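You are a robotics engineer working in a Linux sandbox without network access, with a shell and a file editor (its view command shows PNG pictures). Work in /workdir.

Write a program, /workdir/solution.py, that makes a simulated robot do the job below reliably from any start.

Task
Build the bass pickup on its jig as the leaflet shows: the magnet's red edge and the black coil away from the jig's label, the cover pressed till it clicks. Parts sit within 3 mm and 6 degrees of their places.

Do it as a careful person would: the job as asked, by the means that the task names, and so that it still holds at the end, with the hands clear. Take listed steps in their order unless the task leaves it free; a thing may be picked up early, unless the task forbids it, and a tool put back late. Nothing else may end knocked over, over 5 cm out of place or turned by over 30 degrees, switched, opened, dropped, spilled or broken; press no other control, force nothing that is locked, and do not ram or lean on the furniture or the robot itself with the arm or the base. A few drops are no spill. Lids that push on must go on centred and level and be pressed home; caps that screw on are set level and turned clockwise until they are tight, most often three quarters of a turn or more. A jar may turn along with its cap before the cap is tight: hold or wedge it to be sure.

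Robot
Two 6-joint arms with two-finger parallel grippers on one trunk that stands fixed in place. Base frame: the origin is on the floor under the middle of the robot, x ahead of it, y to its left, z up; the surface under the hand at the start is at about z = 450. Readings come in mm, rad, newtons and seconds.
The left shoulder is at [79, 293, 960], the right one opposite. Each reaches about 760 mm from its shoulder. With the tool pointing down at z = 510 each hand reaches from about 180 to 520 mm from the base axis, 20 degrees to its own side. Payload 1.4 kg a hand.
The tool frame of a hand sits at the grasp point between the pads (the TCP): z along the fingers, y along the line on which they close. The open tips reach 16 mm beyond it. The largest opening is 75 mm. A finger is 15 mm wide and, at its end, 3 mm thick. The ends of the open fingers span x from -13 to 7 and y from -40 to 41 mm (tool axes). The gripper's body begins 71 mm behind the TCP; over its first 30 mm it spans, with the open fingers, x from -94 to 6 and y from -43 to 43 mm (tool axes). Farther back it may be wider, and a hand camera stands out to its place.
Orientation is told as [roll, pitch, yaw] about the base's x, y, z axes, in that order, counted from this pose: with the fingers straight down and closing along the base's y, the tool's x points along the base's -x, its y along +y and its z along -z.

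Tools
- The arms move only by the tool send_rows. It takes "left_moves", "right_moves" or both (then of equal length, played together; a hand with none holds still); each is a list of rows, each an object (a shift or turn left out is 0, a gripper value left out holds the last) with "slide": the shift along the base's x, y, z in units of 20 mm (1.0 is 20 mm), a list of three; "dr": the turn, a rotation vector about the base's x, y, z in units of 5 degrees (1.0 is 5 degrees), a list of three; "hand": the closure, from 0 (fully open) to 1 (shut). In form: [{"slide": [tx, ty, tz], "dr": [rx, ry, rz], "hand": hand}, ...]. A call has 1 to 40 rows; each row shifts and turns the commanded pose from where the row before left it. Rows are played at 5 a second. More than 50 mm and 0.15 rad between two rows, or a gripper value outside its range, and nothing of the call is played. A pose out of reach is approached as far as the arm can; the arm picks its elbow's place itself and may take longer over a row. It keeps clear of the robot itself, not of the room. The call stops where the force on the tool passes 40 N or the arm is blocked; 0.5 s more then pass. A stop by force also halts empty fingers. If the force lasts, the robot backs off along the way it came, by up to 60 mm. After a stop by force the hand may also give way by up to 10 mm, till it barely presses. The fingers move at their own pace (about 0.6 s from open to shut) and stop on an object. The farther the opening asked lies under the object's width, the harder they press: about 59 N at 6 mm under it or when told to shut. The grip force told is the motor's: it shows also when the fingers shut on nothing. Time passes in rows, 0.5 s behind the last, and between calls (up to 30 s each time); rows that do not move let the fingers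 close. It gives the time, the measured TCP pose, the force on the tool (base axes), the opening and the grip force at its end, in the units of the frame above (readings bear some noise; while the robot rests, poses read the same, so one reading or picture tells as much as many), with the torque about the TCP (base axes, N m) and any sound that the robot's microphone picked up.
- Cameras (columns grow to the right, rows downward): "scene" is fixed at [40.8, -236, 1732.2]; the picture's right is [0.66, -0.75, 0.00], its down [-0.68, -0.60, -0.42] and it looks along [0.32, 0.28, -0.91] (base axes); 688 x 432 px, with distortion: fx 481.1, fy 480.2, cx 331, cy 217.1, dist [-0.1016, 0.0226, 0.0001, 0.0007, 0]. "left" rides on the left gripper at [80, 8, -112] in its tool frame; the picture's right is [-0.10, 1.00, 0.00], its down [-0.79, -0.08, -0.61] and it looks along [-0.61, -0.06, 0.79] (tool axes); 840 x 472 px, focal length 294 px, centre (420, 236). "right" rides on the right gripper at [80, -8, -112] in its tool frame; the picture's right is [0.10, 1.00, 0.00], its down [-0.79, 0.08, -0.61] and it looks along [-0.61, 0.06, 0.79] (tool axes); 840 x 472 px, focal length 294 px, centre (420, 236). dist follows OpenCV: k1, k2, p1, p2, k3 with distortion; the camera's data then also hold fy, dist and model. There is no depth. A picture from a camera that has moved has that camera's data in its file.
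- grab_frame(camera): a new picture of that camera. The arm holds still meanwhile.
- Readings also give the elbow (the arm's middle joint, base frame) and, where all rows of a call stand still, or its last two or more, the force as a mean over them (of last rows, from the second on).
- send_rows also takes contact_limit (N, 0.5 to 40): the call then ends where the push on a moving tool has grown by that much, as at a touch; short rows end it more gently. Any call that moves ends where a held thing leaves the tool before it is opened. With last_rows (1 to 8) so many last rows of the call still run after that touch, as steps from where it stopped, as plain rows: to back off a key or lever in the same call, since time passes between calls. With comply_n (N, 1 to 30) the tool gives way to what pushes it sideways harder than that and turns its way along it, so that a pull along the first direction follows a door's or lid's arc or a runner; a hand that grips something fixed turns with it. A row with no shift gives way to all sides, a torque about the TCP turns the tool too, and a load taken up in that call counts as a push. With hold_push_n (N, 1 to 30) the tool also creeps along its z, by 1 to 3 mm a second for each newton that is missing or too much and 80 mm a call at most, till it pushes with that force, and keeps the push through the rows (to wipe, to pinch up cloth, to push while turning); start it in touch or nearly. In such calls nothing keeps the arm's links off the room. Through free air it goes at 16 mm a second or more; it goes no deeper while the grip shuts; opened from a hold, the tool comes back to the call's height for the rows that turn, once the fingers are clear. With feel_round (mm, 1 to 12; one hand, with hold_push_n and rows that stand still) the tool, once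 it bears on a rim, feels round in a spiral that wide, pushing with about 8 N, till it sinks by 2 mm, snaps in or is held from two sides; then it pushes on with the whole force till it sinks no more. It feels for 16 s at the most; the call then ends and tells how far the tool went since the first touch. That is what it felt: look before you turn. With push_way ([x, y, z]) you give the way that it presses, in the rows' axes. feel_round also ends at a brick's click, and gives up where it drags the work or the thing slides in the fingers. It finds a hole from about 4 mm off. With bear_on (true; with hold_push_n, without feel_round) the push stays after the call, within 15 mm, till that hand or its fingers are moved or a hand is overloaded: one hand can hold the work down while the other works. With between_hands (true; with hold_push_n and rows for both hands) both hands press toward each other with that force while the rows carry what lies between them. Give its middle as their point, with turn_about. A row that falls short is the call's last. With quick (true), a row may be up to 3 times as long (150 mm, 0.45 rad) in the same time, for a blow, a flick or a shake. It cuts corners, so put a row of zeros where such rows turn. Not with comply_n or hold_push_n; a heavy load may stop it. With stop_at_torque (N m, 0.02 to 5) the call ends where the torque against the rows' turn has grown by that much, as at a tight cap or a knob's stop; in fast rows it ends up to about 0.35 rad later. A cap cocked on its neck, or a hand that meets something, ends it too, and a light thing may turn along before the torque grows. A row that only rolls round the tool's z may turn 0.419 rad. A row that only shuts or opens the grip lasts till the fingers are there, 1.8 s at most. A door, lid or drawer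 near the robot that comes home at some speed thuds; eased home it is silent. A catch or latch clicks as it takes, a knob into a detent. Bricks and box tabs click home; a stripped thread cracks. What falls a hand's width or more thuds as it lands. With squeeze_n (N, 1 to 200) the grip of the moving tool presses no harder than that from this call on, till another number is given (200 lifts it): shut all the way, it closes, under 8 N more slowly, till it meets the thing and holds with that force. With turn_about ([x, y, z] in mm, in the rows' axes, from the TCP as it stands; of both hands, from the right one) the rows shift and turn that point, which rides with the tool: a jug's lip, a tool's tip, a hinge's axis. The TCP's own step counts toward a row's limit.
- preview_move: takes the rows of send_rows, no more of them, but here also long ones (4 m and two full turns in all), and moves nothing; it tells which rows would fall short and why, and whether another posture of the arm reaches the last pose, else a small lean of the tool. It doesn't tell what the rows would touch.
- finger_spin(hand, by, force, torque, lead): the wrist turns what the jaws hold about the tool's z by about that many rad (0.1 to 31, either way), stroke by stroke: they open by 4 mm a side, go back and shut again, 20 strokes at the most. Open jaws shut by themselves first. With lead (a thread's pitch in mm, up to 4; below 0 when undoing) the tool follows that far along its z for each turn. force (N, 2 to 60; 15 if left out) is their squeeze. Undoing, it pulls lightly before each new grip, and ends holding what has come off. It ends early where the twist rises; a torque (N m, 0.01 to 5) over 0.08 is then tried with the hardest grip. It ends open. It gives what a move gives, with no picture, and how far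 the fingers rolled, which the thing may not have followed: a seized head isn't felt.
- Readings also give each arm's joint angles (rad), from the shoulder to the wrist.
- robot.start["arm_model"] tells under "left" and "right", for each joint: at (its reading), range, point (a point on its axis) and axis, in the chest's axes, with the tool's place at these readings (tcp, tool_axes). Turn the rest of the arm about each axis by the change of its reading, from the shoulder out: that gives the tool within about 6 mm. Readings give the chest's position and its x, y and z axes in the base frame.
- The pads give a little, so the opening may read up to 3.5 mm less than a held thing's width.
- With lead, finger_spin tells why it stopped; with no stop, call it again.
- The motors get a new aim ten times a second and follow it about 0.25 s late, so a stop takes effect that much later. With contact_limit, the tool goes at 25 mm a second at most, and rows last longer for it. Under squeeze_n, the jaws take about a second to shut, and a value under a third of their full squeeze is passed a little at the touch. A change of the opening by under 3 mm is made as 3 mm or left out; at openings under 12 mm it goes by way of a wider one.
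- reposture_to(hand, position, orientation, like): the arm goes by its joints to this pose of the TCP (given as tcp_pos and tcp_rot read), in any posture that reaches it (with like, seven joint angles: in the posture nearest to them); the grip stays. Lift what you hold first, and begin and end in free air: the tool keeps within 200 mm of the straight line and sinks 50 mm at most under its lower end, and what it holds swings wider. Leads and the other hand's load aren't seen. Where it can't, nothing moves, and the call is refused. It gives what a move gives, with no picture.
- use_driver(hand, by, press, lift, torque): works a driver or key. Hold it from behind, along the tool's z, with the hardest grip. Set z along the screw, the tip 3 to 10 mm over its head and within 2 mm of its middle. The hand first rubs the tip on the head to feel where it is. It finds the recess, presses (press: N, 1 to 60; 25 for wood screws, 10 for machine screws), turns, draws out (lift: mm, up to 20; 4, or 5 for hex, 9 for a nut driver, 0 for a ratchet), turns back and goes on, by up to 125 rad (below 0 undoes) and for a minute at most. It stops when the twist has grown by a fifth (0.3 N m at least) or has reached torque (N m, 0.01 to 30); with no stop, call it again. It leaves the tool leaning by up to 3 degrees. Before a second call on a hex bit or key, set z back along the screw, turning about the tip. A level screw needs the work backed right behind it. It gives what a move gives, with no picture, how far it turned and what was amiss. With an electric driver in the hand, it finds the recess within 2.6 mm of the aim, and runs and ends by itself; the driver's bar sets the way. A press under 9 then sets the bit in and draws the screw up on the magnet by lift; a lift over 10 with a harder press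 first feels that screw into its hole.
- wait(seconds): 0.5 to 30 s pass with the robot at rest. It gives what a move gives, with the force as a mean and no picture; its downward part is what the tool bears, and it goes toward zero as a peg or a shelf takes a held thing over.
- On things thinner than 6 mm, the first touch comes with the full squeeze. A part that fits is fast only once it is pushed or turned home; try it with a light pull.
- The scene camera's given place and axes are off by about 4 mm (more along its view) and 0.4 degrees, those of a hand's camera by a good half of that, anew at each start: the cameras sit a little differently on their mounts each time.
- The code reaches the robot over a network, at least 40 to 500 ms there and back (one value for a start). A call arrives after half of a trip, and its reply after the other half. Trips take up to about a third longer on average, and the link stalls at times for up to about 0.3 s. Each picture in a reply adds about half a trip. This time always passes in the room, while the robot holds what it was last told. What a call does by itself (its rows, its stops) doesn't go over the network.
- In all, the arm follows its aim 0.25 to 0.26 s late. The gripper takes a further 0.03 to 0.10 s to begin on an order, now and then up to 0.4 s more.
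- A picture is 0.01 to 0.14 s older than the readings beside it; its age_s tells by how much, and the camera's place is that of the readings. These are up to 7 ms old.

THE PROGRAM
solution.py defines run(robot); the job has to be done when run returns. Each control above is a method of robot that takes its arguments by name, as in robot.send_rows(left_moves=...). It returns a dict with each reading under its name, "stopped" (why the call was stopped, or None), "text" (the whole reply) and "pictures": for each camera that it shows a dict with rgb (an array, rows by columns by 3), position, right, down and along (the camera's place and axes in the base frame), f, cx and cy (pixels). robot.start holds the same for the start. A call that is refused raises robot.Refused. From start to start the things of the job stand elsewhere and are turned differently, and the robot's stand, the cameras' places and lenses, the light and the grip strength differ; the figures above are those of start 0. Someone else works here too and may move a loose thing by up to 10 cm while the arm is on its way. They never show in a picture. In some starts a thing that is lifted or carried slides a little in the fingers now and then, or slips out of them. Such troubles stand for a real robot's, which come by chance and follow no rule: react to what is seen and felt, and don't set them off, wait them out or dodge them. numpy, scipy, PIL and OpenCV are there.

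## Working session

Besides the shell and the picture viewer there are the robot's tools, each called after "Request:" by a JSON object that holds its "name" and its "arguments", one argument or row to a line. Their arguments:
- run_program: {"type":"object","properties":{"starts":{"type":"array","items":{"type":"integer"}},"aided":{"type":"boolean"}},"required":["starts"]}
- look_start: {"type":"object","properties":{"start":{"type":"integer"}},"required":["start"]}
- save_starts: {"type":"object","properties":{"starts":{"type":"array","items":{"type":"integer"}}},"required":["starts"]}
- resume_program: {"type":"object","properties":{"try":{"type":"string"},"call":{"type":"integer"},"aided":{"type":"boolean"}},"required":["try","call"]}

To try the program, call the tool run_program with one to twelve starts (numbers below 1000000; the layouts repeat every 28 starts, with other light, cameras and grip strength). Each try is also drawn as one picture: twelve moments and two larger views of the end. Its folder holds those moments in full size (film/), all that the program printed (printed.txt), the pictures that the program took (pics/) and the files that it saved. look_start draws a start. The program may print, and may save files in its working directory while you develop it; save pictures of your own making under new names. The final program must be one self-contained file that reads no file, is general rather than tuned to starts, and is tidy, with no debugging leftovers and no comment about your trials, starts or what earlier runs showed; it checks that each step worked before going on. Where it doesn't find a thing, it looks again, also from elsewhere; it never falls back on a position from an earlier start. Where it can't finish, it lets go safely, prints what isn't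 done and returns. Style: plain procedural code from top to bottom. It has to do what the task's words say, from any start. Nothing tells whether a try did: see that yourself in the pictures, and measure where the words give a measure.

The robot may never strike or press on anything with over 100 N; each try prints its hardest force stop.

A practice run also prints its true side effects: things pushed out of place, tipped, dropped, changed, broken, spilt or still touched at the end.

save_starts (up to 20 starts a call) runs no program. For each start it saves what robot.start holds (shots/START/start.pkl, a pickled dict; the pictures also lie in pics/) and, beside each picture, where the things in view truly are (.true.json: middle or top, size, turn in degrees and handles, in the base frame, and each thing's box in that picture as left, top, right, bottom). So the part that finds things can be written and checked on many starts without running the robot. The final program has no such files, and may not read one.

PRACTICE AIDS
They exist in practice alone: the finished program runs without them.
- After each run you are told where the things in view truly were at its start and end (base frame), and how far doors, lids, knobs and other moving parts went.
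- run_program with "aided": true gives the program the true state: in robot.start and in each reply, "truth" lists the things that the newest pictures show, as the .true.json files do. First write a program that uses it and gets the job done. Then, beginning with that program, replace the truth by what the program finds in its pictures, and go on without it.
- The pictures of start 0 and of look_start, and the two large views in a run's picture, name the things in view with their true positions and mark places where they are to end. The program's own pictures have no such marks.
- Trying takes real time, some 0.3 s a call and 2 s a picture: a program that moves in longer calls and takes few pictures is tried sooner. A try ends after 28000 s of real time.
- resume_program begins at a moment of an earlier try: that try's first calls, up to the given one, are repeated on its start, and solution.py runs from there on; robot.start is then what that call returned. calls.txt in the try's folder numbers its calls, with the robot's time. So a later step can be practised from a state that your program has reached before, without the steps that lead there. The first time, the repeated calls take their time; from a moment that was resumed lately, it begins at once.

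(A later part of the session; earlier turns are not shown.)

View /workdir/tmp/m9.png

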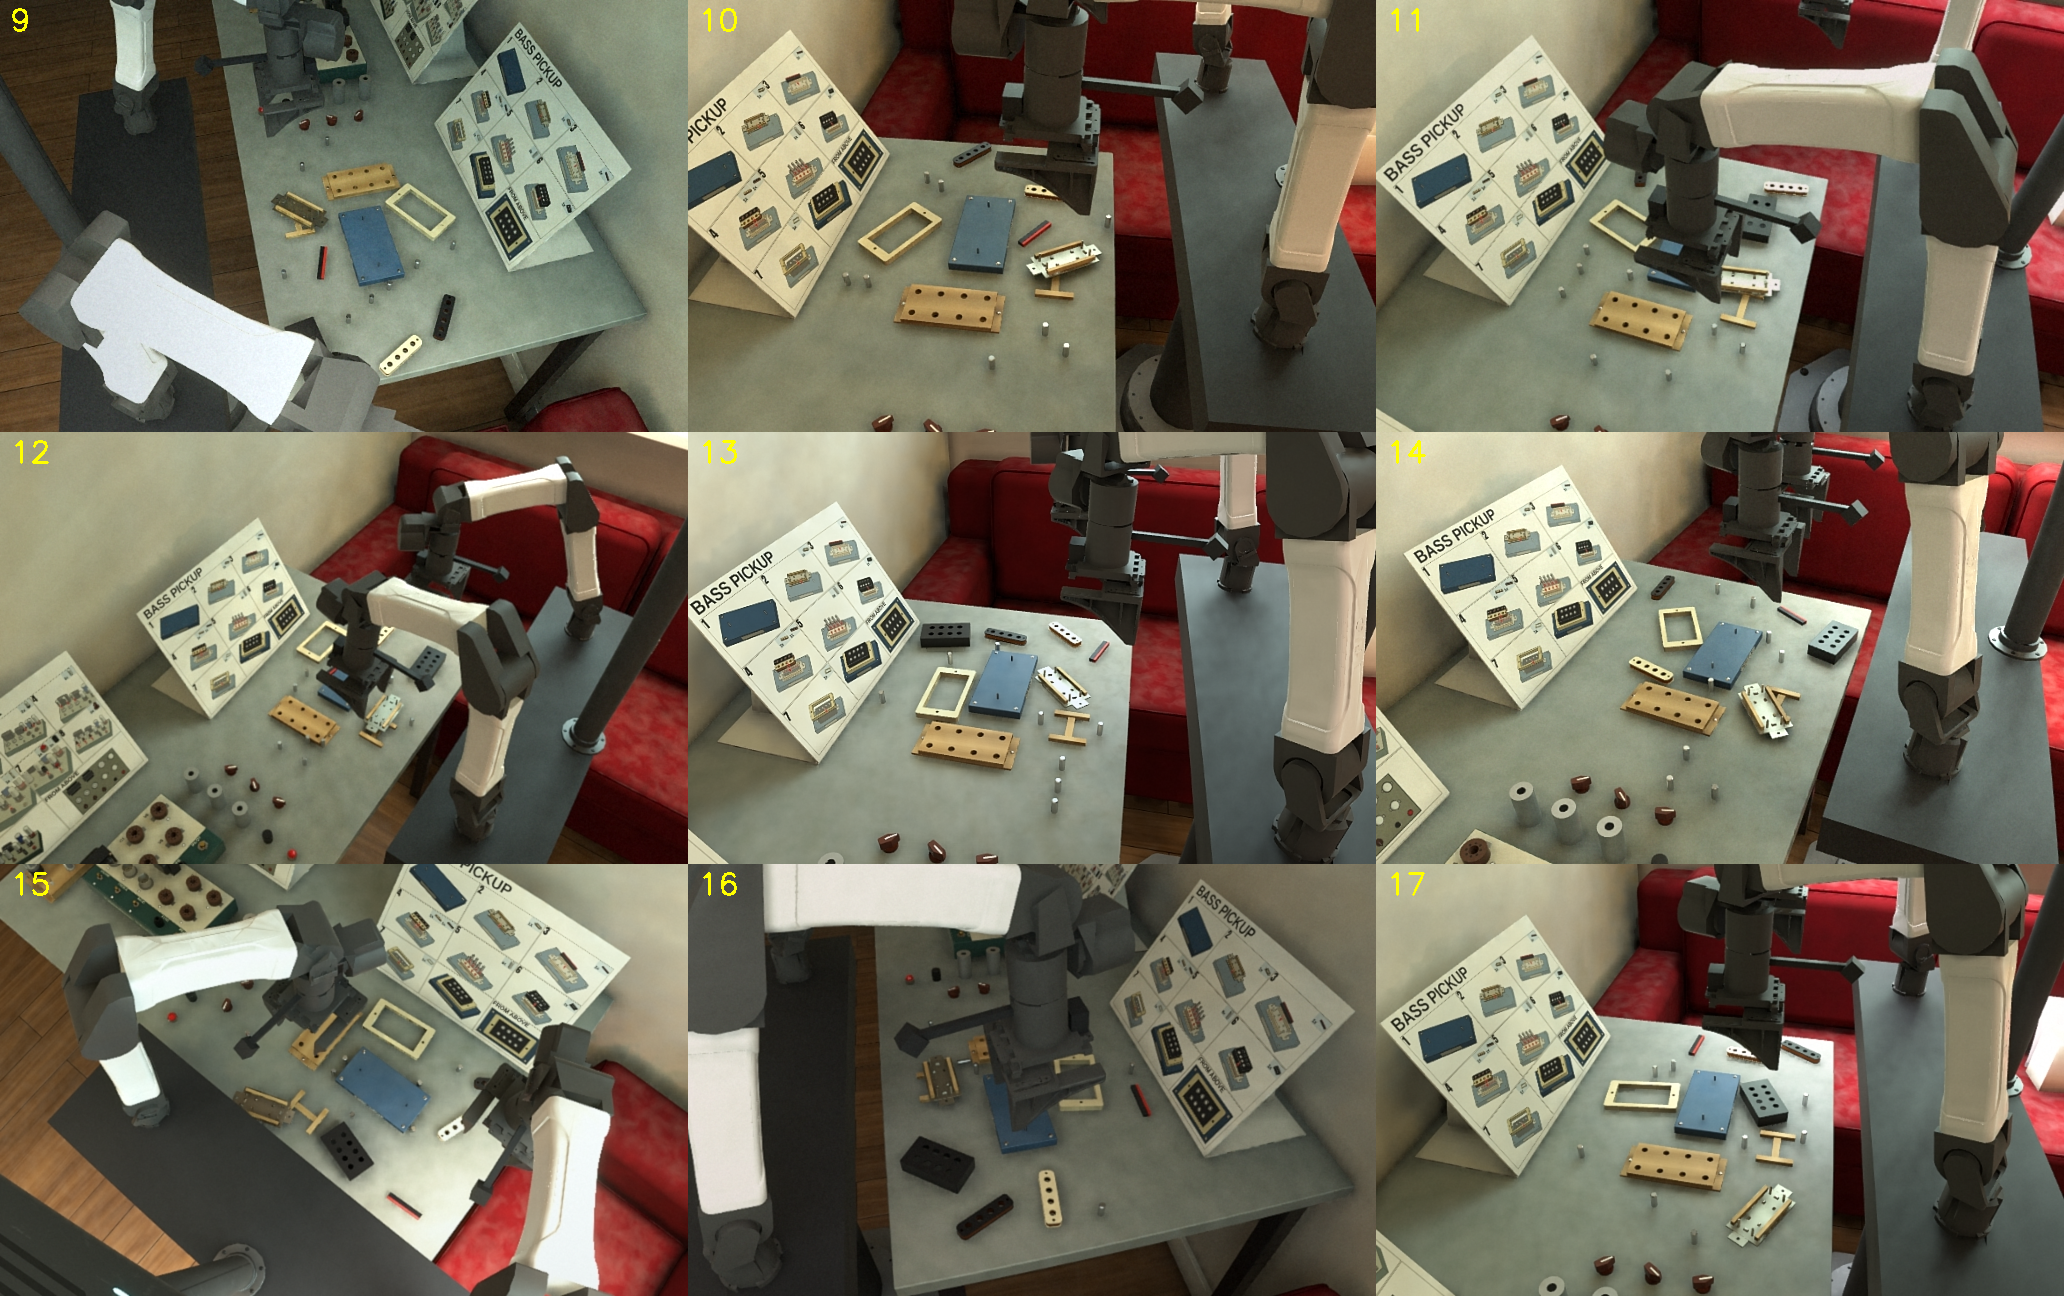

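View /workdir/tmp/m18.png

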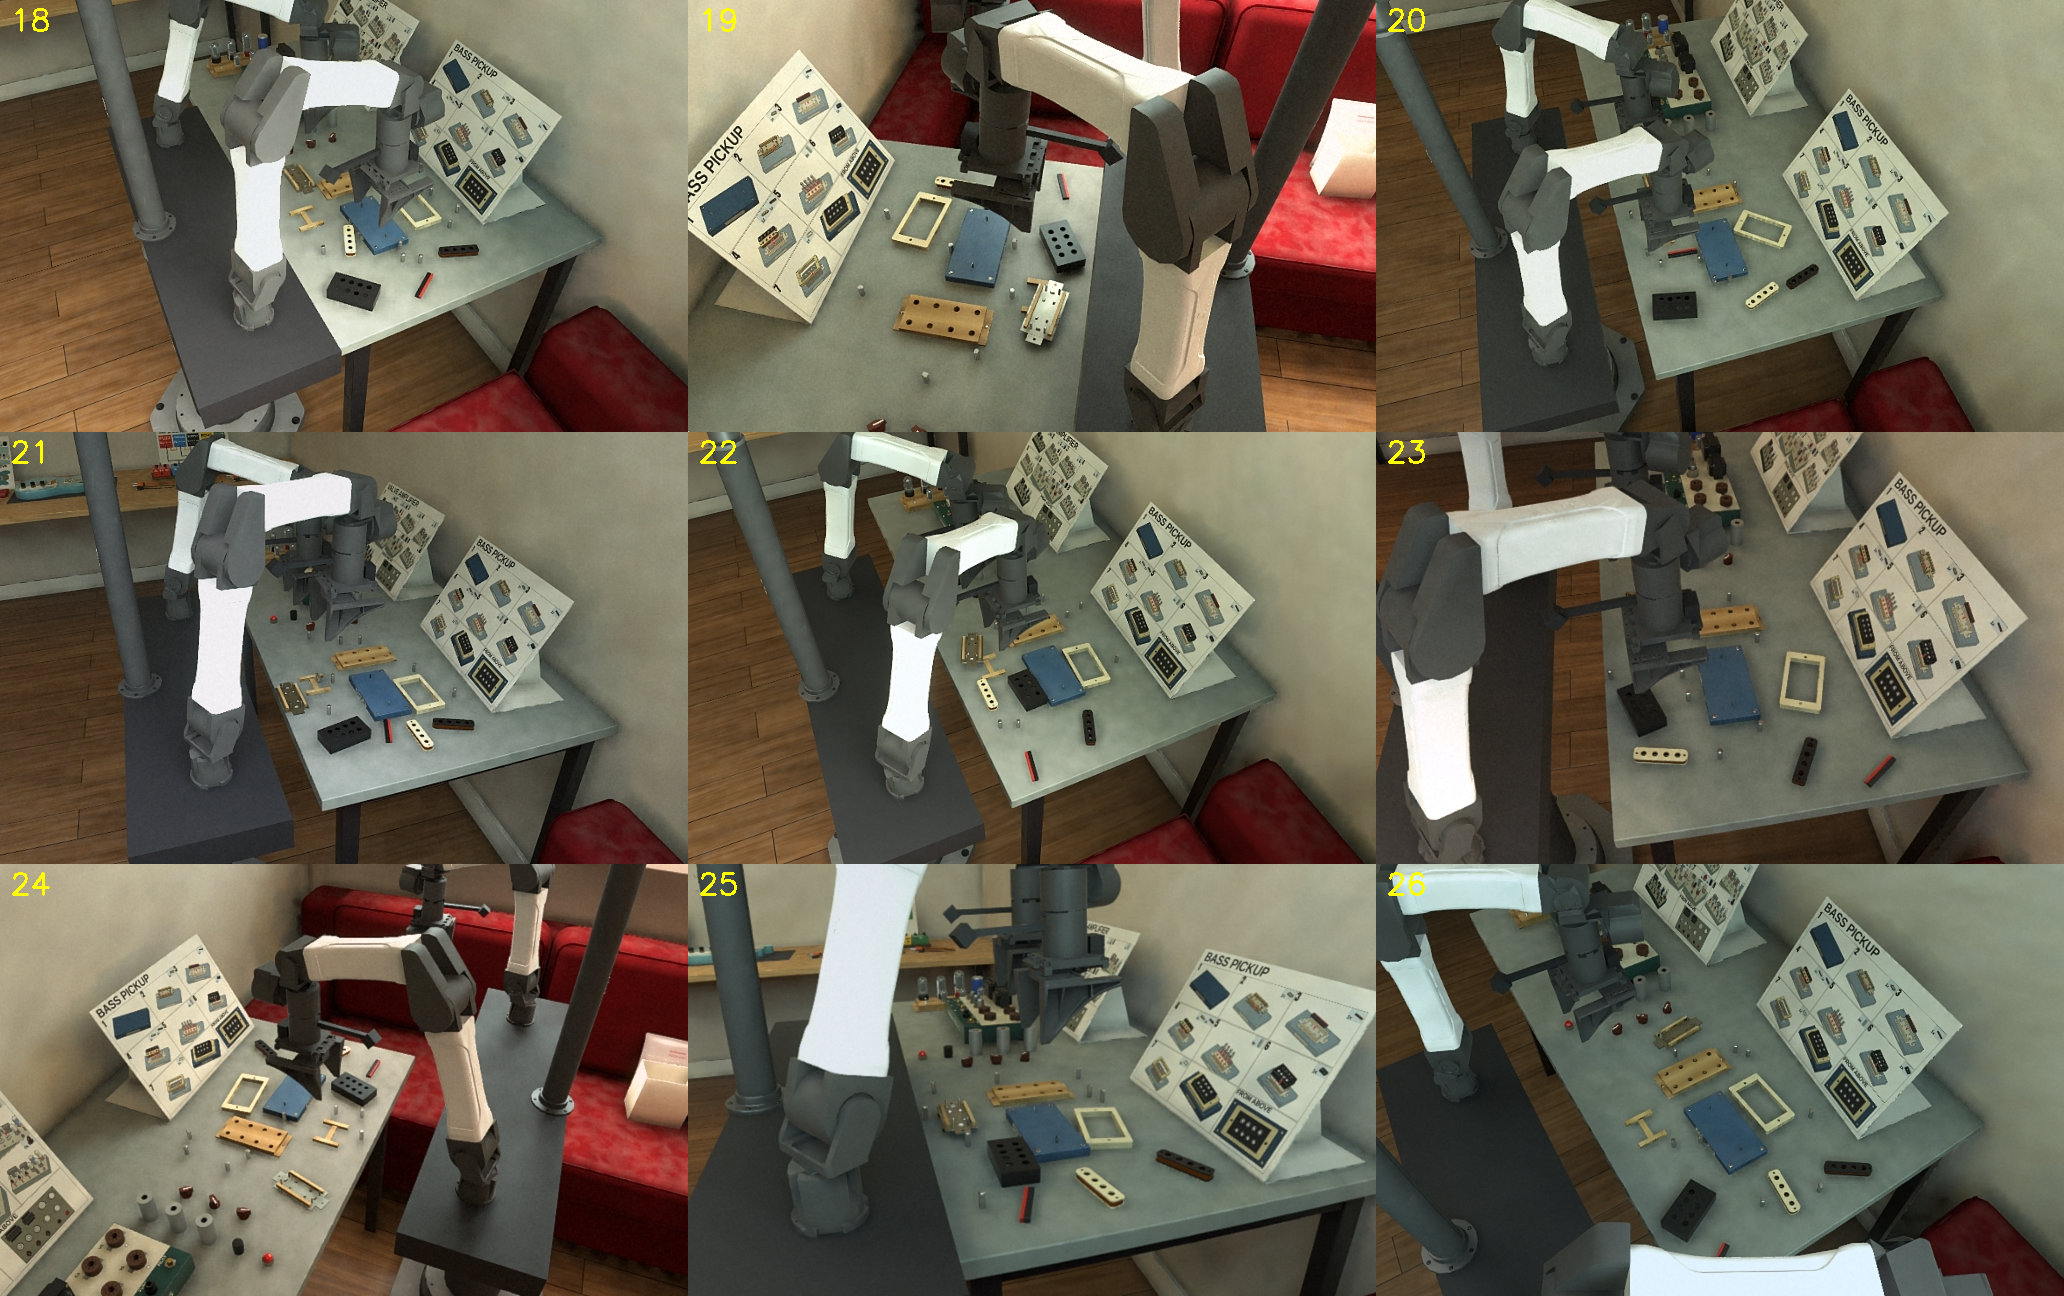

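```bash
cd /workdir; cat > tmp/lay.py <<'E'
import json,pickle,glob,numpy as np
allp={}
for i in range(28):
    T={}
    for c in ('scene','left','right'):
        for t in json.load(open(f'shots/{i}/pics/000_{c}.true.json'))['things']:
            T[(t['name'],tuple(t['centre']))]=t
    odd=[(t['name'],t['centre'],t['yaw'],t['tilt'],t['foot_top_z']) for t in T.values() if t['tilt']>0 or abs(t['foot_top_z'][0]-740)>1]
    print(i,sum(t['name']=='pole piece' for t in T.values()),odd)
    for t in T.values(): allp.setdefault(t['name'],[]).append(t['centre'][:2])
for k,v in allp.items():
    v=np.array(v); print(k,len(v),v.min(0),v.max(0))
E
python3 tmp/lay.py
```

```text
0 8 [('base plate', [266.0, 125.0, 755.0], 70.0, 5, [739.0, 770.0])]
1 8 [('pole piece', [545.0, 117.0, 745.0], 90.0, 90, [739.0, 750.0])]
2 8 []
3 8 []
4 8 [('base plate', [295.0, 233.0, 754.0], 34.0, 5, [739.0, 768.0])]
5 8 [('base plate', [343.0, 105.0, 757.0], -90.0, 0, [748.0, 767.0])]
6 8 [('base plate', [280.0, 78.0, 757.0], -63.0, 0, [748.0, 767.0])]
7 8 [('base plate', [367.0, -36.0, 755.0], -41.0, 5, [739.0, 770.0])]
8 7 [('base plate', [243.0, 105.0, 757.0], -90.0, 0, [748.0, 767.0])]
9 8 [('base plate', [352.0, 79.0, 757.0], -45.0, 0, [748.0, 767.0])]
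10 8 [('base plate', [331.0, 112.0, 756.0], 32.0, 8, [739.0, 774.0])]
11 8 [('base plate', [355.0, 105.0, 755.0], 10.0, 9, [740.0, 771.0])]
12 8 [('base plate', [357.0, 107.0, 756.0], 93.0, 6, [740.0, 772.0]), ('pole piece', [421.0, 261.0, 756.0], 174.0, 0, [744.0, 769.0])]
13 8 []
14 8 [('base plate', [307.0, 182.0, 757.0], -49.0, 0, [748.0, 767.0])]
15 8 [('base plate', [197.0, 177.0, 754.0], -72.0, 4, [740.0, 769.0])]
16 8 [('base plate', [305.0, 63.0, 757.0], -87.0, 0, [748.0, 767.0]), ('pole piece', [352.0, 106.0, 745.0], 92.0, 90, [739.0, 750.0])]
17 8 []
18 8 []
19 8 [('base plate', [232.0, 85.0, 757.0], 80.0, 0, [748.0, 767.0])]
20 8 [('pole piece', [575.0, 104.0, 756.0], -143.0, 0, [744.0, 769.0])]
21 8 [('pole piece', [357.0, 72.0, 749.0], 4.0, 64, [738.0, 760.0])]
22 8 [('base plate', [325.0, 76.0, 755.0], 69.0, 5, [740.0, 770.0])]
23 8 []
24 8 []
25 8 [('base plate', [243.0, 105.0, 757.0], -90.0, 0, [748.0, 767.0])]
26 8 []
27 8 [('base plate', [293.0, 105.0, 757.0], -90.0, 0, [748.0, 767.0])]
base plate 28 [197. -51.] [564. 327.]
bar magnet 28 [ 219. -296.] [691.  59.]
black coil 28 [ 216. -258.] [674. -18.]
cream coil 28 [ 306. -272.] [630. 160.]
pole piece 223 [ 191. -256.] [678. 379.]
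mounting ring 28 [470. -89.] [634. 116.]
pickup cover 28 [ 222. -250.] [627.   1.]
pointer knob 51 [312. 276.] [528. 428.]
pilot lens 4 [273. 350.] [323. 450.]
fuse cap 2 [333. 400.] [383. 450.]
```

Request:
{"name": "look_start", "arguments": {
  "start": 3
}}

```text
time_s: 0.0
left_tcp_pos: [327.2, 225.7, 962.6]
left_tcp_rot: [0.005, -0.014, -0.007]
left_wrist_force: [-0.4, -0.2, -0.5]
left_wrist_torque: [-0.01, -0.04, -0.02]
left_opening: 75.0
left_grasp_force: 0.0
left_joint angles: [0.237, 0.171, 0.0, 1.705, 1.251, 1.578, 0.232]
left_elbow: [122.8, 285.1, 1220.0]
right_tcp_pos: [317.5, -108.6, 962.7]
right_tcp_rot: [-0.005, -0.017, 0.015]
right_wrist_force: [-0.4, 0.6, -0.9]
right_wrist_torque: [0.0, 0.02, 0.01]
right_opening: 75.0
right_grasp_force: 0.1
right_joint angles: [0.574, 0.319, 0.0, 1.52, 1.292, 1.585, 0.557]
right_elbow: [146.0, -243.8, 1211.0]
chest position: [0.1, -0.2, 960.2]
chest axes: [[1.0, -0.0004, 0.0], [0.0004, 1.0, 0.0], [0.0, 0.0, 1.0]]
pictures: runs/003_start3/pics/000_scene.png, runs/003_start3/pics/000_right.png, runs/003_start3/pics/000_left.png
```

View /workdir/runs/003_start3/pics/000_right.png

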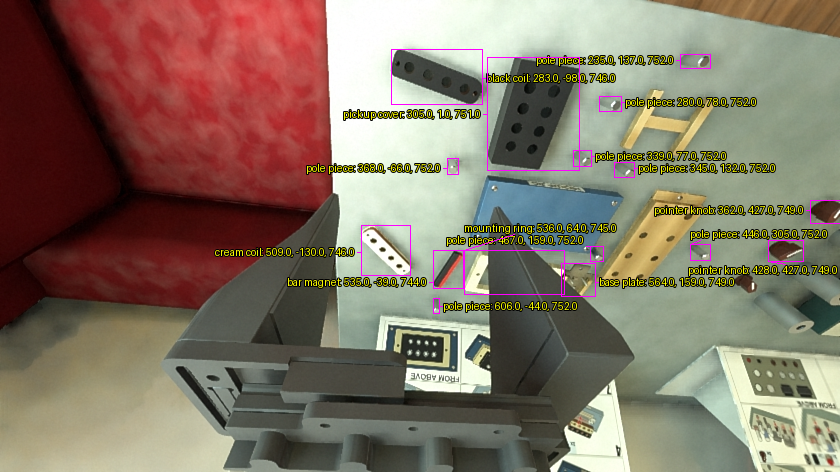

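```bash
cd /workdir
cat > solution.py <<'E'
import numpy as np, pickle, time
from scipy.spatial.transform import Rotation as Rot
LOG=[]
def Rof(r): return Rot.from_euler('xyz',r)
def run(robot):
    st={'r':robot.start}
    cmd={h:[np.array(robot.start[h+'_tcp_pos'],float),Rof(robot.start[h+'_tcp_rot'])] for h in ('left','right')}
    def move(h,p,rpy,hand=None):
        R=Rot.from_euler('xyz',rpy,degrees=True)
        d=np.array(p,float)-cmd[h][0]; w=(R*cmd[h][1].inv()).as_rotvec()
        n=int(max(1,np.ceil(np.linalg.norm(d)/35),np.ceil(np.linalg.norm(w)/0.12)))
        row={'slide':list(d/n/20),'dr':list(np.degrees(w)/n/5)}
        if hand is not None: row['hand']=hand
        t=time.time()
        r=robot.send_rows(**{h+'_moves':[row]*n+[{}]*2})
        cmd[h]=[np.array(p,float),R]
        print(h,p,rpy,'->',r[h+'_tcp_pos'],np.round(np.degrees(r[h+'_tcp_rot']),1),r['stopped'],r['time_s'],list(r.get('pictures',{})),round(time.time()-t,2))
        return r
    def pic(c):
        t=time.time()
        r=robot.grab_frame(camera=c); LOG.append(r); print('pic',round(time.time()-t,2)); return r
    r=move('left',[330,330,960],[0,0,0]); print(r['text'])
    r=pic('scene'); print(r['text']); print(r.keys())
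    move('right',[500,-20,1000],[0,-30,0]); pic('right')
    move('right',[520,0,1050],[0,-45,0]); pic('right')
    move('right',[520,80,1050],[0,-45,0]); pic('right')
    move('right',[420,50,900],[0,0,0]); pic('right')
    move('right',[440,50,800],[0,0,0]); pic('right')
    move('right',[480,50,800],[0,0,0]); pic('right')
    move('right',[340,0,800],[0,0,0]); pic('right')
    move('right',[320,-98,790],[0,0,0]); pic('right')
    move('right',[540,-130,790],[0,0,0]); pic('right')
    move('right',[570,-40,790],[0,0,0]); pic('right')
    move('right',[570,64,790],[0,0,0]); pic('right')
    move('right',[400,-200,900],[0,0,0]); 
    move('left',[590,159,800],[0,0,0]); pic('left')
    move('left',[590,159,800],[0,0,-60]); pic('left')
    move('left',[570,159,785],[0,0,-90]); pic('left')
    move('left',[380,132,800],[0,0,0]); pic('left')
    move('left',[480,220,800],[0,0,0]); pic('left')
    pickle.dump(LOG,open('log.pkl','wb'))
E
```

```text
(no output)
```

Request:
{"name": "run_program", "arguments": {
  "starts": [3],
  "aided": true
}}

```text
start 3: the program ran to its end; ended at 44 s after 35 calls; force stops 0; side effects: none; picture: runs/004_start3/film.png
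truly, at the start (base frame, mm): base plate middle [564.0, 159.0, 749.0], turned 176.0 degrees; bar magnet middle [535.0, -39.0, 744.0], turned -16.0 degrees; black coil middle [283.0, -98.0, 746.0], turned 79.0 degrees; cream coil middle [509.0, -130.0, 746.0], turned 43.0 degrees; pole piece middle [467.0, 159.0, 752.0], turned -42.0 degrees; pole piece middle [339.0, 77.0, 752.0], turned 28.0 degrees; pole piece middle [606.0, -44.0, 752.0], turned 71.0 degrees; pole piece middle [280.0, 78.0, 752.0], turned 150.0 degrees; pole piece middle [368.0, -66.0, 752.0], turned 86.0 degrees; pole piece middle [446.0, 305.0, 752.0], turned 47.0 degrees; pole piece middle [235.0, 137.0, 752.0], turned 73.0 degrees; pole piece middle [345.0, 132.0, 752.0], turned 170.0 degrees; mounting ring middle [536.0, 64.0, 745.0], turned -95.0 degrees; pickup cover middle [305.0, 1.0, 751.0], turned 0.0 degrees; pointer knob middle [362.0, 427.0, 749.0], turned -70.0 degrees; pointer knob middle [428.0, 427.0, 749.0], turned -125.0 degrees
truly, at the end (base frame, mm): base plate middle [564.0, 159.0, 749.0], turned 176.0 degrees; bar magnet middle [535.0, -39.0, 744.0], turned -16.0 degrees; black coil middle [283.0, -98.0, 746.0], turned 79.0 degrees; cream coil middle [509.0, -130.0, 746.0], turned 43.0 degrees; pole piece middle [467.0, 159.0, 752.0], turned -42.0 degrees; pole piece middle [339.0, 77.0, 752.0], turned 28.0 degrees; pole piece middle [606.0, -44.0, 752.0], turned 71.0 degrees; pole piece middle [280.0, 78.0, 752.0], turned 150.0 degrees; pole piece middle [368.0, -66.0, 752.0], turned 86.0 degrees; pole piece middle [446.0, 305.0, 752.0], turned 47.0 degrees; pole piece middle [235.0, 137.0, 752.0], turned 73.0 degrees; pole piece middle [345.0, 132.0, 752.0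], turned 170.0 degrees; mounting ring middle [536.0, 64.0, 745.0], turned -95.0 degrees; pickup cover middle [305.0, 1.0, 751.0], turned 0.0 degrees; pointer knob middle [428.0, 427.0, 749.0], turned -125.0 degrees; pointer knob middle [362.0, 427.0, 749.0], turned -70.0 degrees
.5, -0.06, 0.86]
left_wrist_torque: [0.06, -0.01, 0.04]
left_opening: 75.0
left_grasp_force: 0.1
left_joint angles: [-0.098, 0.175, 0.0, 1.719, 1.251, 1.585, -0.084]
left_elbow: [124.9, 306.0, 1220.0]
right_tcp_pos: [317.6, -108.4, 962.7]
right_tcp_rot: [-0.005, -0.017, 0.017]
right_wrist_force: [-0.2, -0.3, 0.9]
right_mean force: [0.0, 0.1, 0.39]
right_wrist_torque: [0.01, 0.02, 0.01]
right_opening: 75.0
right_grasp_force: 0.1
right_joint angles: [0.574, 0.319, 0.0, 1.52, 1.292, 1.585, 0.557]
right_elbow: [146.0, -243.8, 1211.0]
left joints allow a turn about the tool's z of: [2.094, -2.269]
chest position: [0.1, -0.2, 960.2]
chest axes: [[1.0, 0.0, 0.0], [0.0, 1.0, 0.0], [0.0, 0.0, 1.0]]
pic 0.84
taken
dict_keys(['stopped', 'text', 'taken', 'truth', 'pictures'])
right [500, -20, 1000] [0, -30, 0] -> [499.5, -20.8, 1008.1] [  2.2 -30.4  -1.5] None 4.4 [] 1.01
pic 0.89
right [520, 0, 1050] [0, -45, 0] -> [522.2, 0.5, 1030.8] [ -0.5 -42.4  -0.2] None 6.7 [] 0.69
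pic 0.7
right [520, 80, 1050] [0, -45, 0] -> [523.5, 11.9, 1069.2] [  4.3 -47.   -2.9] None 8.0 [] 0.41
pic 0.97
right [420, 50, 900] [0, 0, 0] -> [422.6, -15.2, 911.2] [ 0.7 -2.9  1.1] None 10.9 [] 0.98
pic 0.81
right [440, 50, 800] [0, 0, 0] -> [438.9, -19.4, 814.4] [-0.2 -1.3 -0.2] None 13.0 [] 0.77
pic 1.05
right [480, 50, 800] [0, 0, 0] -> [476.9, -14.1, 807.7] [ 1.1 -3.4 -0.5] None 14.6 [] 0.54
pic 0.87
right [340, 0, 800] [0, 0, 0] -> [328.3, -75.0, 789.4] [-1.7  1.   0.7] None 17.1 [] 0.88
pic 0.91
right [320, -98, 790] [0, 0, 0] -> [302.9, -168.0, 786.5] [-1.6  1.2 -0.6] None 19.2 [] 0.73
pic 1.08
right [540, -130, 790] [0, 0, 0] -> [528.4, -199.0, 799.4] [-0.9 -1.6 -0.6] None 22.1 [] 0.96
pic 0.92
right [570, -40, 790] [0, 0, 0] -> [548.5, -182.1, 801.2] [-0.3 -4.1  0.4] None 23.4 [] 0.52
pic 0.82
right [570, 64, 790] [0, 0, 0] -> [537.2, -178.4, 799.6] [-0.8 -1.6  0.5] None 24.7 [] 0.52
pic 1.03
right [400, -200, 900] [0, 0, 0] -> [365.1, -436.9, 894.7] [-1.2  0.1 -0.8] None 28.3 [] 1.24
left [590, 159, 800] [0, 0, 0] -> [554.6, 199.8, 848.7] [-0.9 -6.9 -0.1] None 30.9 [] 0.99
pic 1.15
left [590, 159, 800] [0, 0, -60] -> [523.3, 205.5, 821.3] [ -1.4   2.  -58.9] None 34.2 [] 1.35
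pic 0.85
left [570, 159, 785] [0, 0, -90] -> [501.9, 206.8, 808.2] [ -2.3   1.1 -88.8] None 36.8 [] 0.87
pic 1.23
left [380, 132, 800] [0, 0, 0] -> [316.1, 177.5, 832.7] [ 0.7  1.6 -0.4] None 41.1 [] 1.54
pic 0.94
left [480, 220, 800] [0, 0, 0] -> [414.5, 261.0, 842.8] [ 0.3 -1.6  0.7] None 43.4 [] 0.96
pic 1.07
```

```bash
cd /workdir/runs/004_start3; ls . pics film | head -80; head -c 2500 calls.txt; echo; head -14 printed.txt
```

```text
.:
calls.txt
film
film.png
log.pkl
pics
printed.txt
solution.py

film:
00_0s.png
01_2s.png
02_8s.png
03_8s.png
04_13s.png
05_19s.png
06_25s.png
07_31s.png
08_37s.png
09_37s.png
10_43s.png
11_44s.png

pics:
000_left.json
000_left.png
000_right.json
000_right.png
000_scene.json
000_scene.png
002_scene.json
002_scene.png
004_right.json
004_right.png
006_right.json
006_right.png
009_right.json
009_right.png
011_right.json
011_right.png
014_right.json
014_right.png
016_right.json
016_right.png
018_right.json
018_right.png
021_right.json
021_right.png
023_right.json
023_right.png
025_right.json
025_right.png
028_right.json
028_right.png
032_left.json
032_left.png
034_left.json
034_left.png
037_left.json
037_left.png
039_left.json
039_left.png
042_left.json
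042_left.png
1 1.7 s send_rows
2 2.0 s grab_frame
3 4.4 s send_rows
4 4.8 s grab_frame
5 6.7 s send_rows
6 6.9 s grab_frame
7 8.0 s send_rows
8 8.2 s grab_frame
9 10.9 s send_rows
10 11.2 s grab_frame
11 13.0 s send_rows
12 13.3 s grab_frame
13 14.6 s send_rows
14 14.8 s grab_frame
15 17.1 s send_rows
16 17.4 s grab_frame
17 19.2 s send_rows
18 19.5 s grab_frame
19 22.1 s send_rows
20 22.4 s grab_frame
21 23.4 s send_rows
22 23.7 s grab_frame
23 24.7 s send_rows
24 25.0 s grab_frame
25 28.3 s send_rows
26 30.9 s send_rows
27 31.1 s grab_frame
28 34.2 s send_rows
29 34.5 s grab_frame
30 36.8 s send_rows
31 37.1 s grab_frame
32 41.1 s send_rows
33 41.4 s grab_frame
34 43.4 s send_rows
35 43.7 s grab_frame

left [330, 330, 960] [0, 0, 0] -> [330.1, 332.4, 959.2] [0.8 0.3 0.8] None 1.7 [] 0.66
time_s: 1.7
left_tcp_pos: [330.1, 332.4, 959.2]
left_tcp_rot: [0.014, 0.005, 0.014]
left_wrist_force: [1.7, -0.6, 1.2]
left_mean force: [3.5, -0.06, 0.86]
left_wrist_torque: [0.06, -0.01, 0.04]
left_opening: 75.0
left_grasp_force: 0.1
left_joint angles: [-0.098, 0.175, 0.0, 1.719, 1.251, 1.585, -0.084]
left_elbow: [124.9, 306.0, 1220.0]
right_tcp_pos: [317.6, -108.4, 962.7]
right_tcp_rot: [-0.005, -0.017, 0.017]
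right_wrist_force: [-0.2, -0.3, 0.9]
```

```bash
cd /workdir; cat > tmp/mont.py <<'E'
import sys,cv2,numpy as np
out=sys.argv[1]; nc=int(sys.argv[2]); sc=float(sys.argv[3]); fs=sys.argv[4:]
ims=[]
for f in fs:
    im=cv2.imread(f); im=cv2.resize(im,(int(840*sc),int(472*sc)),interpolation=cv2.INTER_AREA if sc<1 else cv2.INTER_CUBIC)
    cv2.putText(im,f.split('/')[-1][:-4],(5,18),0,.6,(0,255,255),2); ims.append(im)
while len(ims)%nc: ims.append(ims[0]*0)
cv2.imwrite(out,np.vstack([np.hstack(ims[i:i+nc]) for i in range(0,len(ims),nc)]))
E
P=runs/004_start3/pics; python3 tmp/mont.py tmp/a.png 2 1 $P/006_right.png $P/014_right.png $P/018_right.png $P/023_right.png $P/034_left.png $P/042_left.png
```

```text
(no output)
```

View /workdir/tmp/a.png

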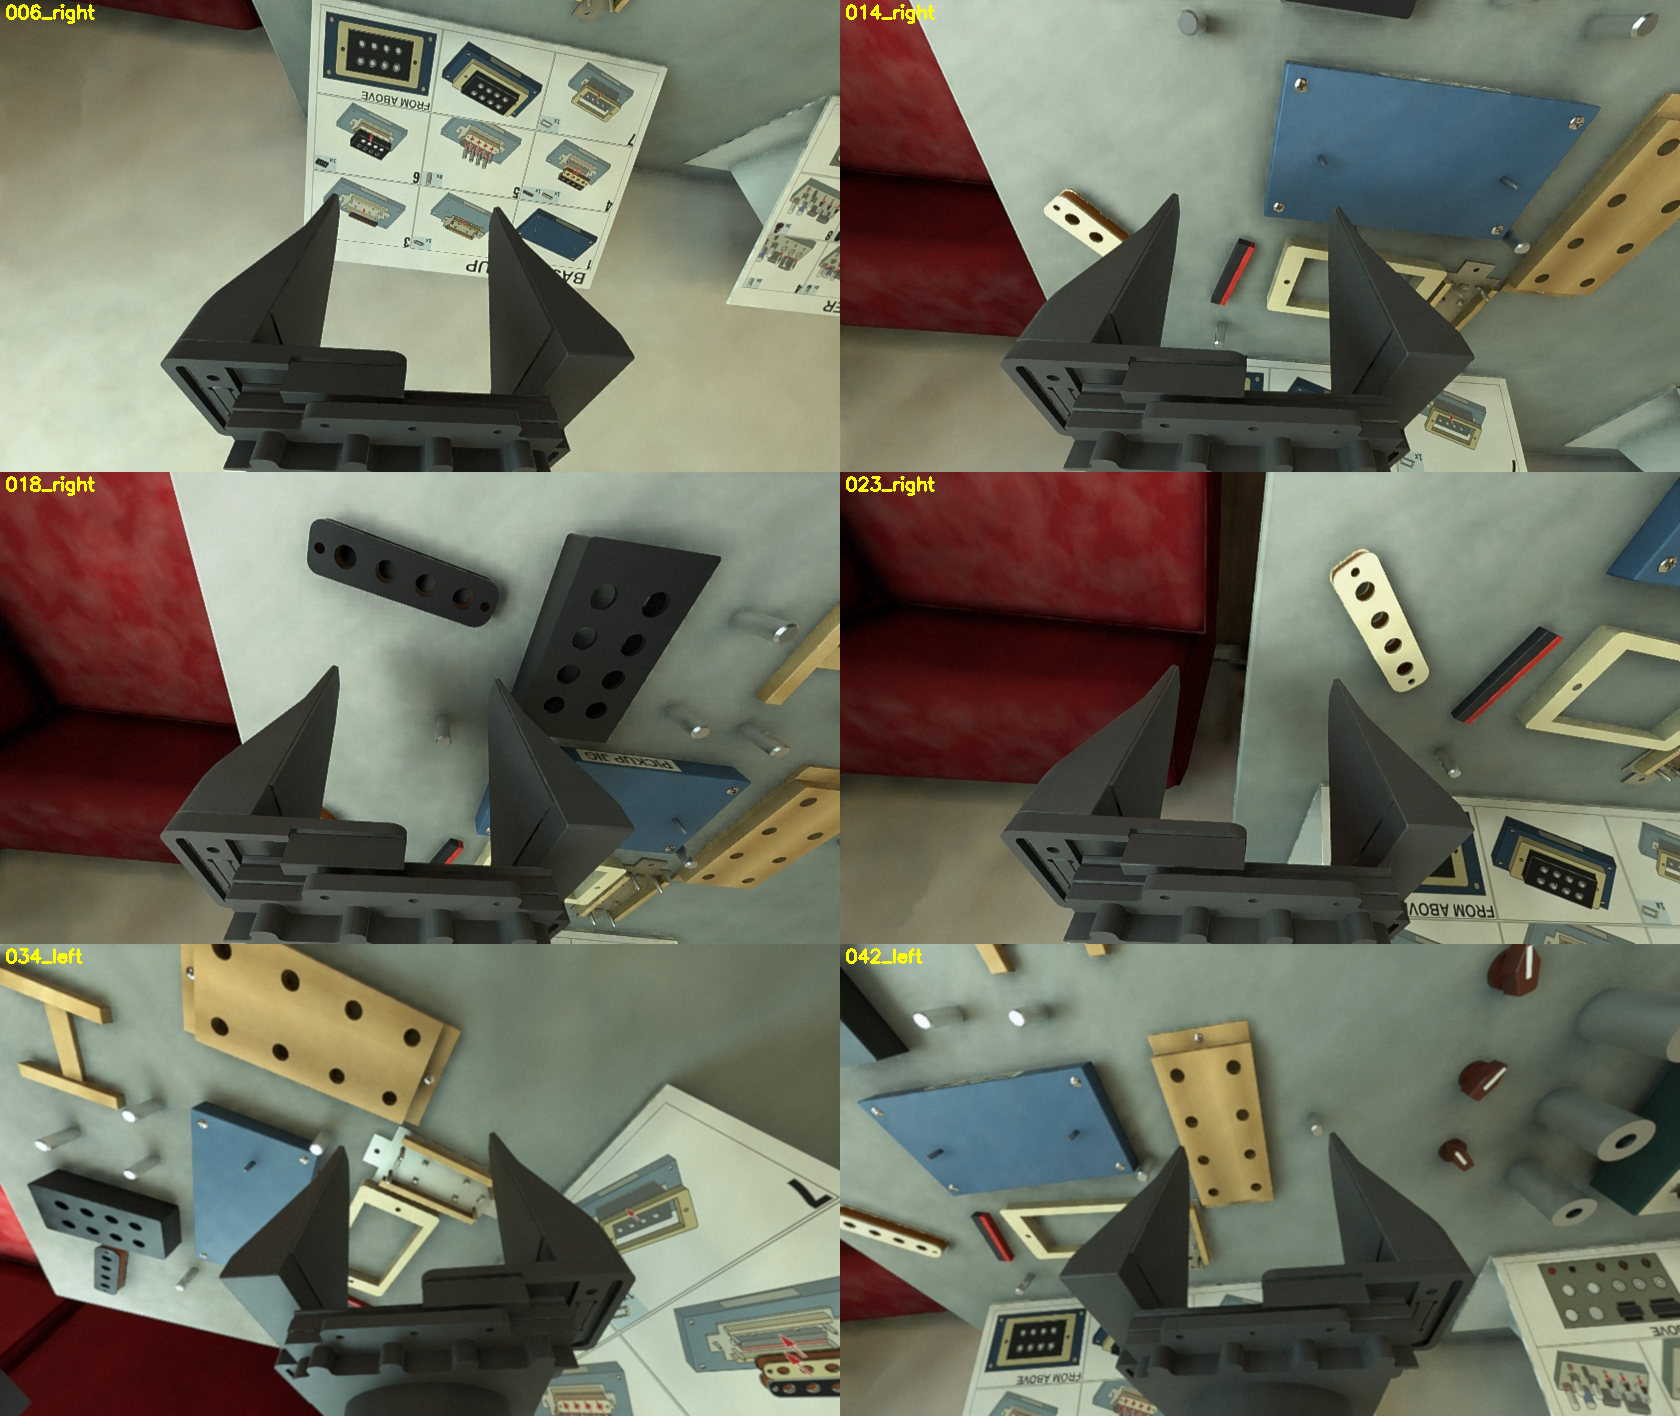

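```bash
cd /workdir; cat > tmp/kin0.py <<'E'
import pickle,numpy as np
from scipy.spatial.transform import Rotation as Rot
np.set_printoptions(precision=3,suppress=True,linewidth=150)
for st in (0,5,9):
  s=pickle.load(open(f'shots/{st}/start.pkl','rb'))
  for h in ('left','right'):
    m=s['arm_model'][h]
    P=np.array(m['point']);A=np.array(m['axis']);at=np.array(m['at'])
    # move to q=0
    T=np.eye(4); Ps=[];As=[]
    for i in range(7):
        if i==2: continue
        Ps.append(T[:3,:3]@P[i]+T[:3,3]); As.append(T[:3,:3]@A[i])
        R=Rot.from_rotvec(A[i]/np.linalg.norm(A[i])*((np.pi/2 if i in(3,5) else 0)-at[i])).as_matrix()
        D=np.eye(4);D[:3,:3]=R;D[:3,3]=P[i]-R@P[i]; T=T@D
    print(st,h); print(np.hstack([Ps,As])); print(T[:3,:3]@m['tcp']+T[:3,3], (T[:3,:3]@np.array(m['tool_axes']).T).T.ravel())
    p=s['pictures'][h]; R=Rot.from_euler('xyz',s[h+'_tcp_rot']).as_matrix()@np.diag([-1,1,-1])
    print(' cam',R.T@(p['position']-s[h+'_tcp_pos']),R.T@p['right'],R.T@p['down'],R.T@p['along'])
E
python3 tmp/kin0.py
```

```text
0 left
[[ 60.    300.    -40.9     0.      0.     -1.   ]
 [ 79.986 299.976   0.      0.      1.      0.   ]
 [ 80.026 299.993 264.019   0.      1.      0.   ]
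 [324.961 299.964 324.011   0.      1.      0.   ]
 [398.984 299.982 363.524  -0.     -0.      1.   ]
 [434.276 300.007 324.062  -1.      0.     -0.   ]]
[565.235 299.987 280.054] [ 0.  0. -1.  0.  1.  0.  1. -0.  0.]
 cam [  79.853    6.995 -111.885] [-0.097  0.995  0.   ] [-0.788 -0.077 -0.611] [-0.608 -0.06   0.792]
0 right
[[  60.    -300.     -40.9      0.       0.       1.   ]
 [  79.994 -300.003   -0.       0.       1.       0.   ]
 [  80.043 -299.984  263.966    0.       1.       0.   ]
 [ 325.032 -299.932  323.944    0.       1.      -0.   ]
 [ 398.962 -299.974  363.427   -0.      -0.      -1.   ]
 [ 434.255 -299.99   323.966    1.      -0.      -0.   ]]
[ 565.271 -299.977  279.955] [ 0.  0. -1.  0.  1. -0.  1. -0. -0.]
 cam [  78.901   -8.227 -111.855] [ 0.098  0.995 -0.001] [-0.788  0.077 -0.611] [-0.608  0.061  0.792]
5 left
[[ 60.    300.    -40.9     0.      0.     -1.   ]
 [ 79.969 299.975   0.     -0.      1.      0.   ]
 [ 79.993 299.929 264.017  -0.      1.      0.   ]
 [324.996 299.937 324.016  -0.      1.      0.   ]
 [398.985 300.004 363.513   0.     -0.      1.   ]
 [434.311 299.99  324.014  -1.     -0.      0.   ]]
[565.286 299.997 279.945] [-0. -0. -1. -0.  1. -0.  1.  0. -0.]
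 cam [  79.91     7.569 -111.773] [-0.098  0.995  0.002] [-0.788 -0.076 -0.611] [-0.608 -0.061  0.791]
5 right
[[  60.    -300.     -40.9      0.       0.       1.   ]
 [  80.002 -299.951   -0.      -0.       1.       0.   ]
 [  80.022 -299.952  264.046   -0.       1.       0.   ]
 [ 325.023 -299.972  323.942   -0.       1.       0.   ]
 [ 398.966 -299.94   363.432   -0.      -0.      -1.   ]
 [ 434.242 -299.928  323.919    1.       0.      -0.   ]]
[ 565.296 -299.919  280.003] [-0. -0. -1.  0.  1. -0.  1.  0. -0.]
 cam [  79.705   -8.344 -111.983] [0.097 0.995 0.003] [-0.787  0.078 -0.612] [-0.61   0.057  0.791]
9 left
[[ 60.    300.    -40.9     0.      0.     -1.   ]
 [ 80.014 300.008   0.     -0.      1.      0.   ]
 [ 80.027 299.927 263.99   -0.      1.     -0.   ]
 [325.    299.991 323.94   -0.      1.     -0.   ]
 [398.98  299.979 363.442   0.     -0.      1.   ]
 [434.224 300.03  323.948  -1.     -0.     -0.   ]]
[565.216 300.045 279.937] [ 0.  0. -1. -0.  1. -0.  1.  0.  0.]
 cam [  79.879    7.269 -111.768] [-0.097  0.995 -0.   ] [-0.788 -0.077 -0.611] [-0.608 -0.059  0.792]
9 right
[[  60.    -300.     -40.9      0.       0.       1.   ]
 [  79.983 -300.003    0.       0.       1.       0.   ]
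 [  79.971 -299.96   264.006    0.       1.      -0.   ]
 [ 325.013 -299.998  324.014    0.       1.       0.   ]
 [ 399.009 -299.991  363.47     0.      -0.      -1.   ]
 [ 434.333 -300.031  323.953    1.      -0.       0.   ]]
[ 565.363 -300.045  280.043] [ 0.  0. -1.  0.  1.  0.  1. -0.  0.]
 cam [  79.232   -8.114 -112.011] [ 0.096  0.995 -0.   ] [-0.789  0.076 -0.61 ] [-0.607  0.059  0.792]
```

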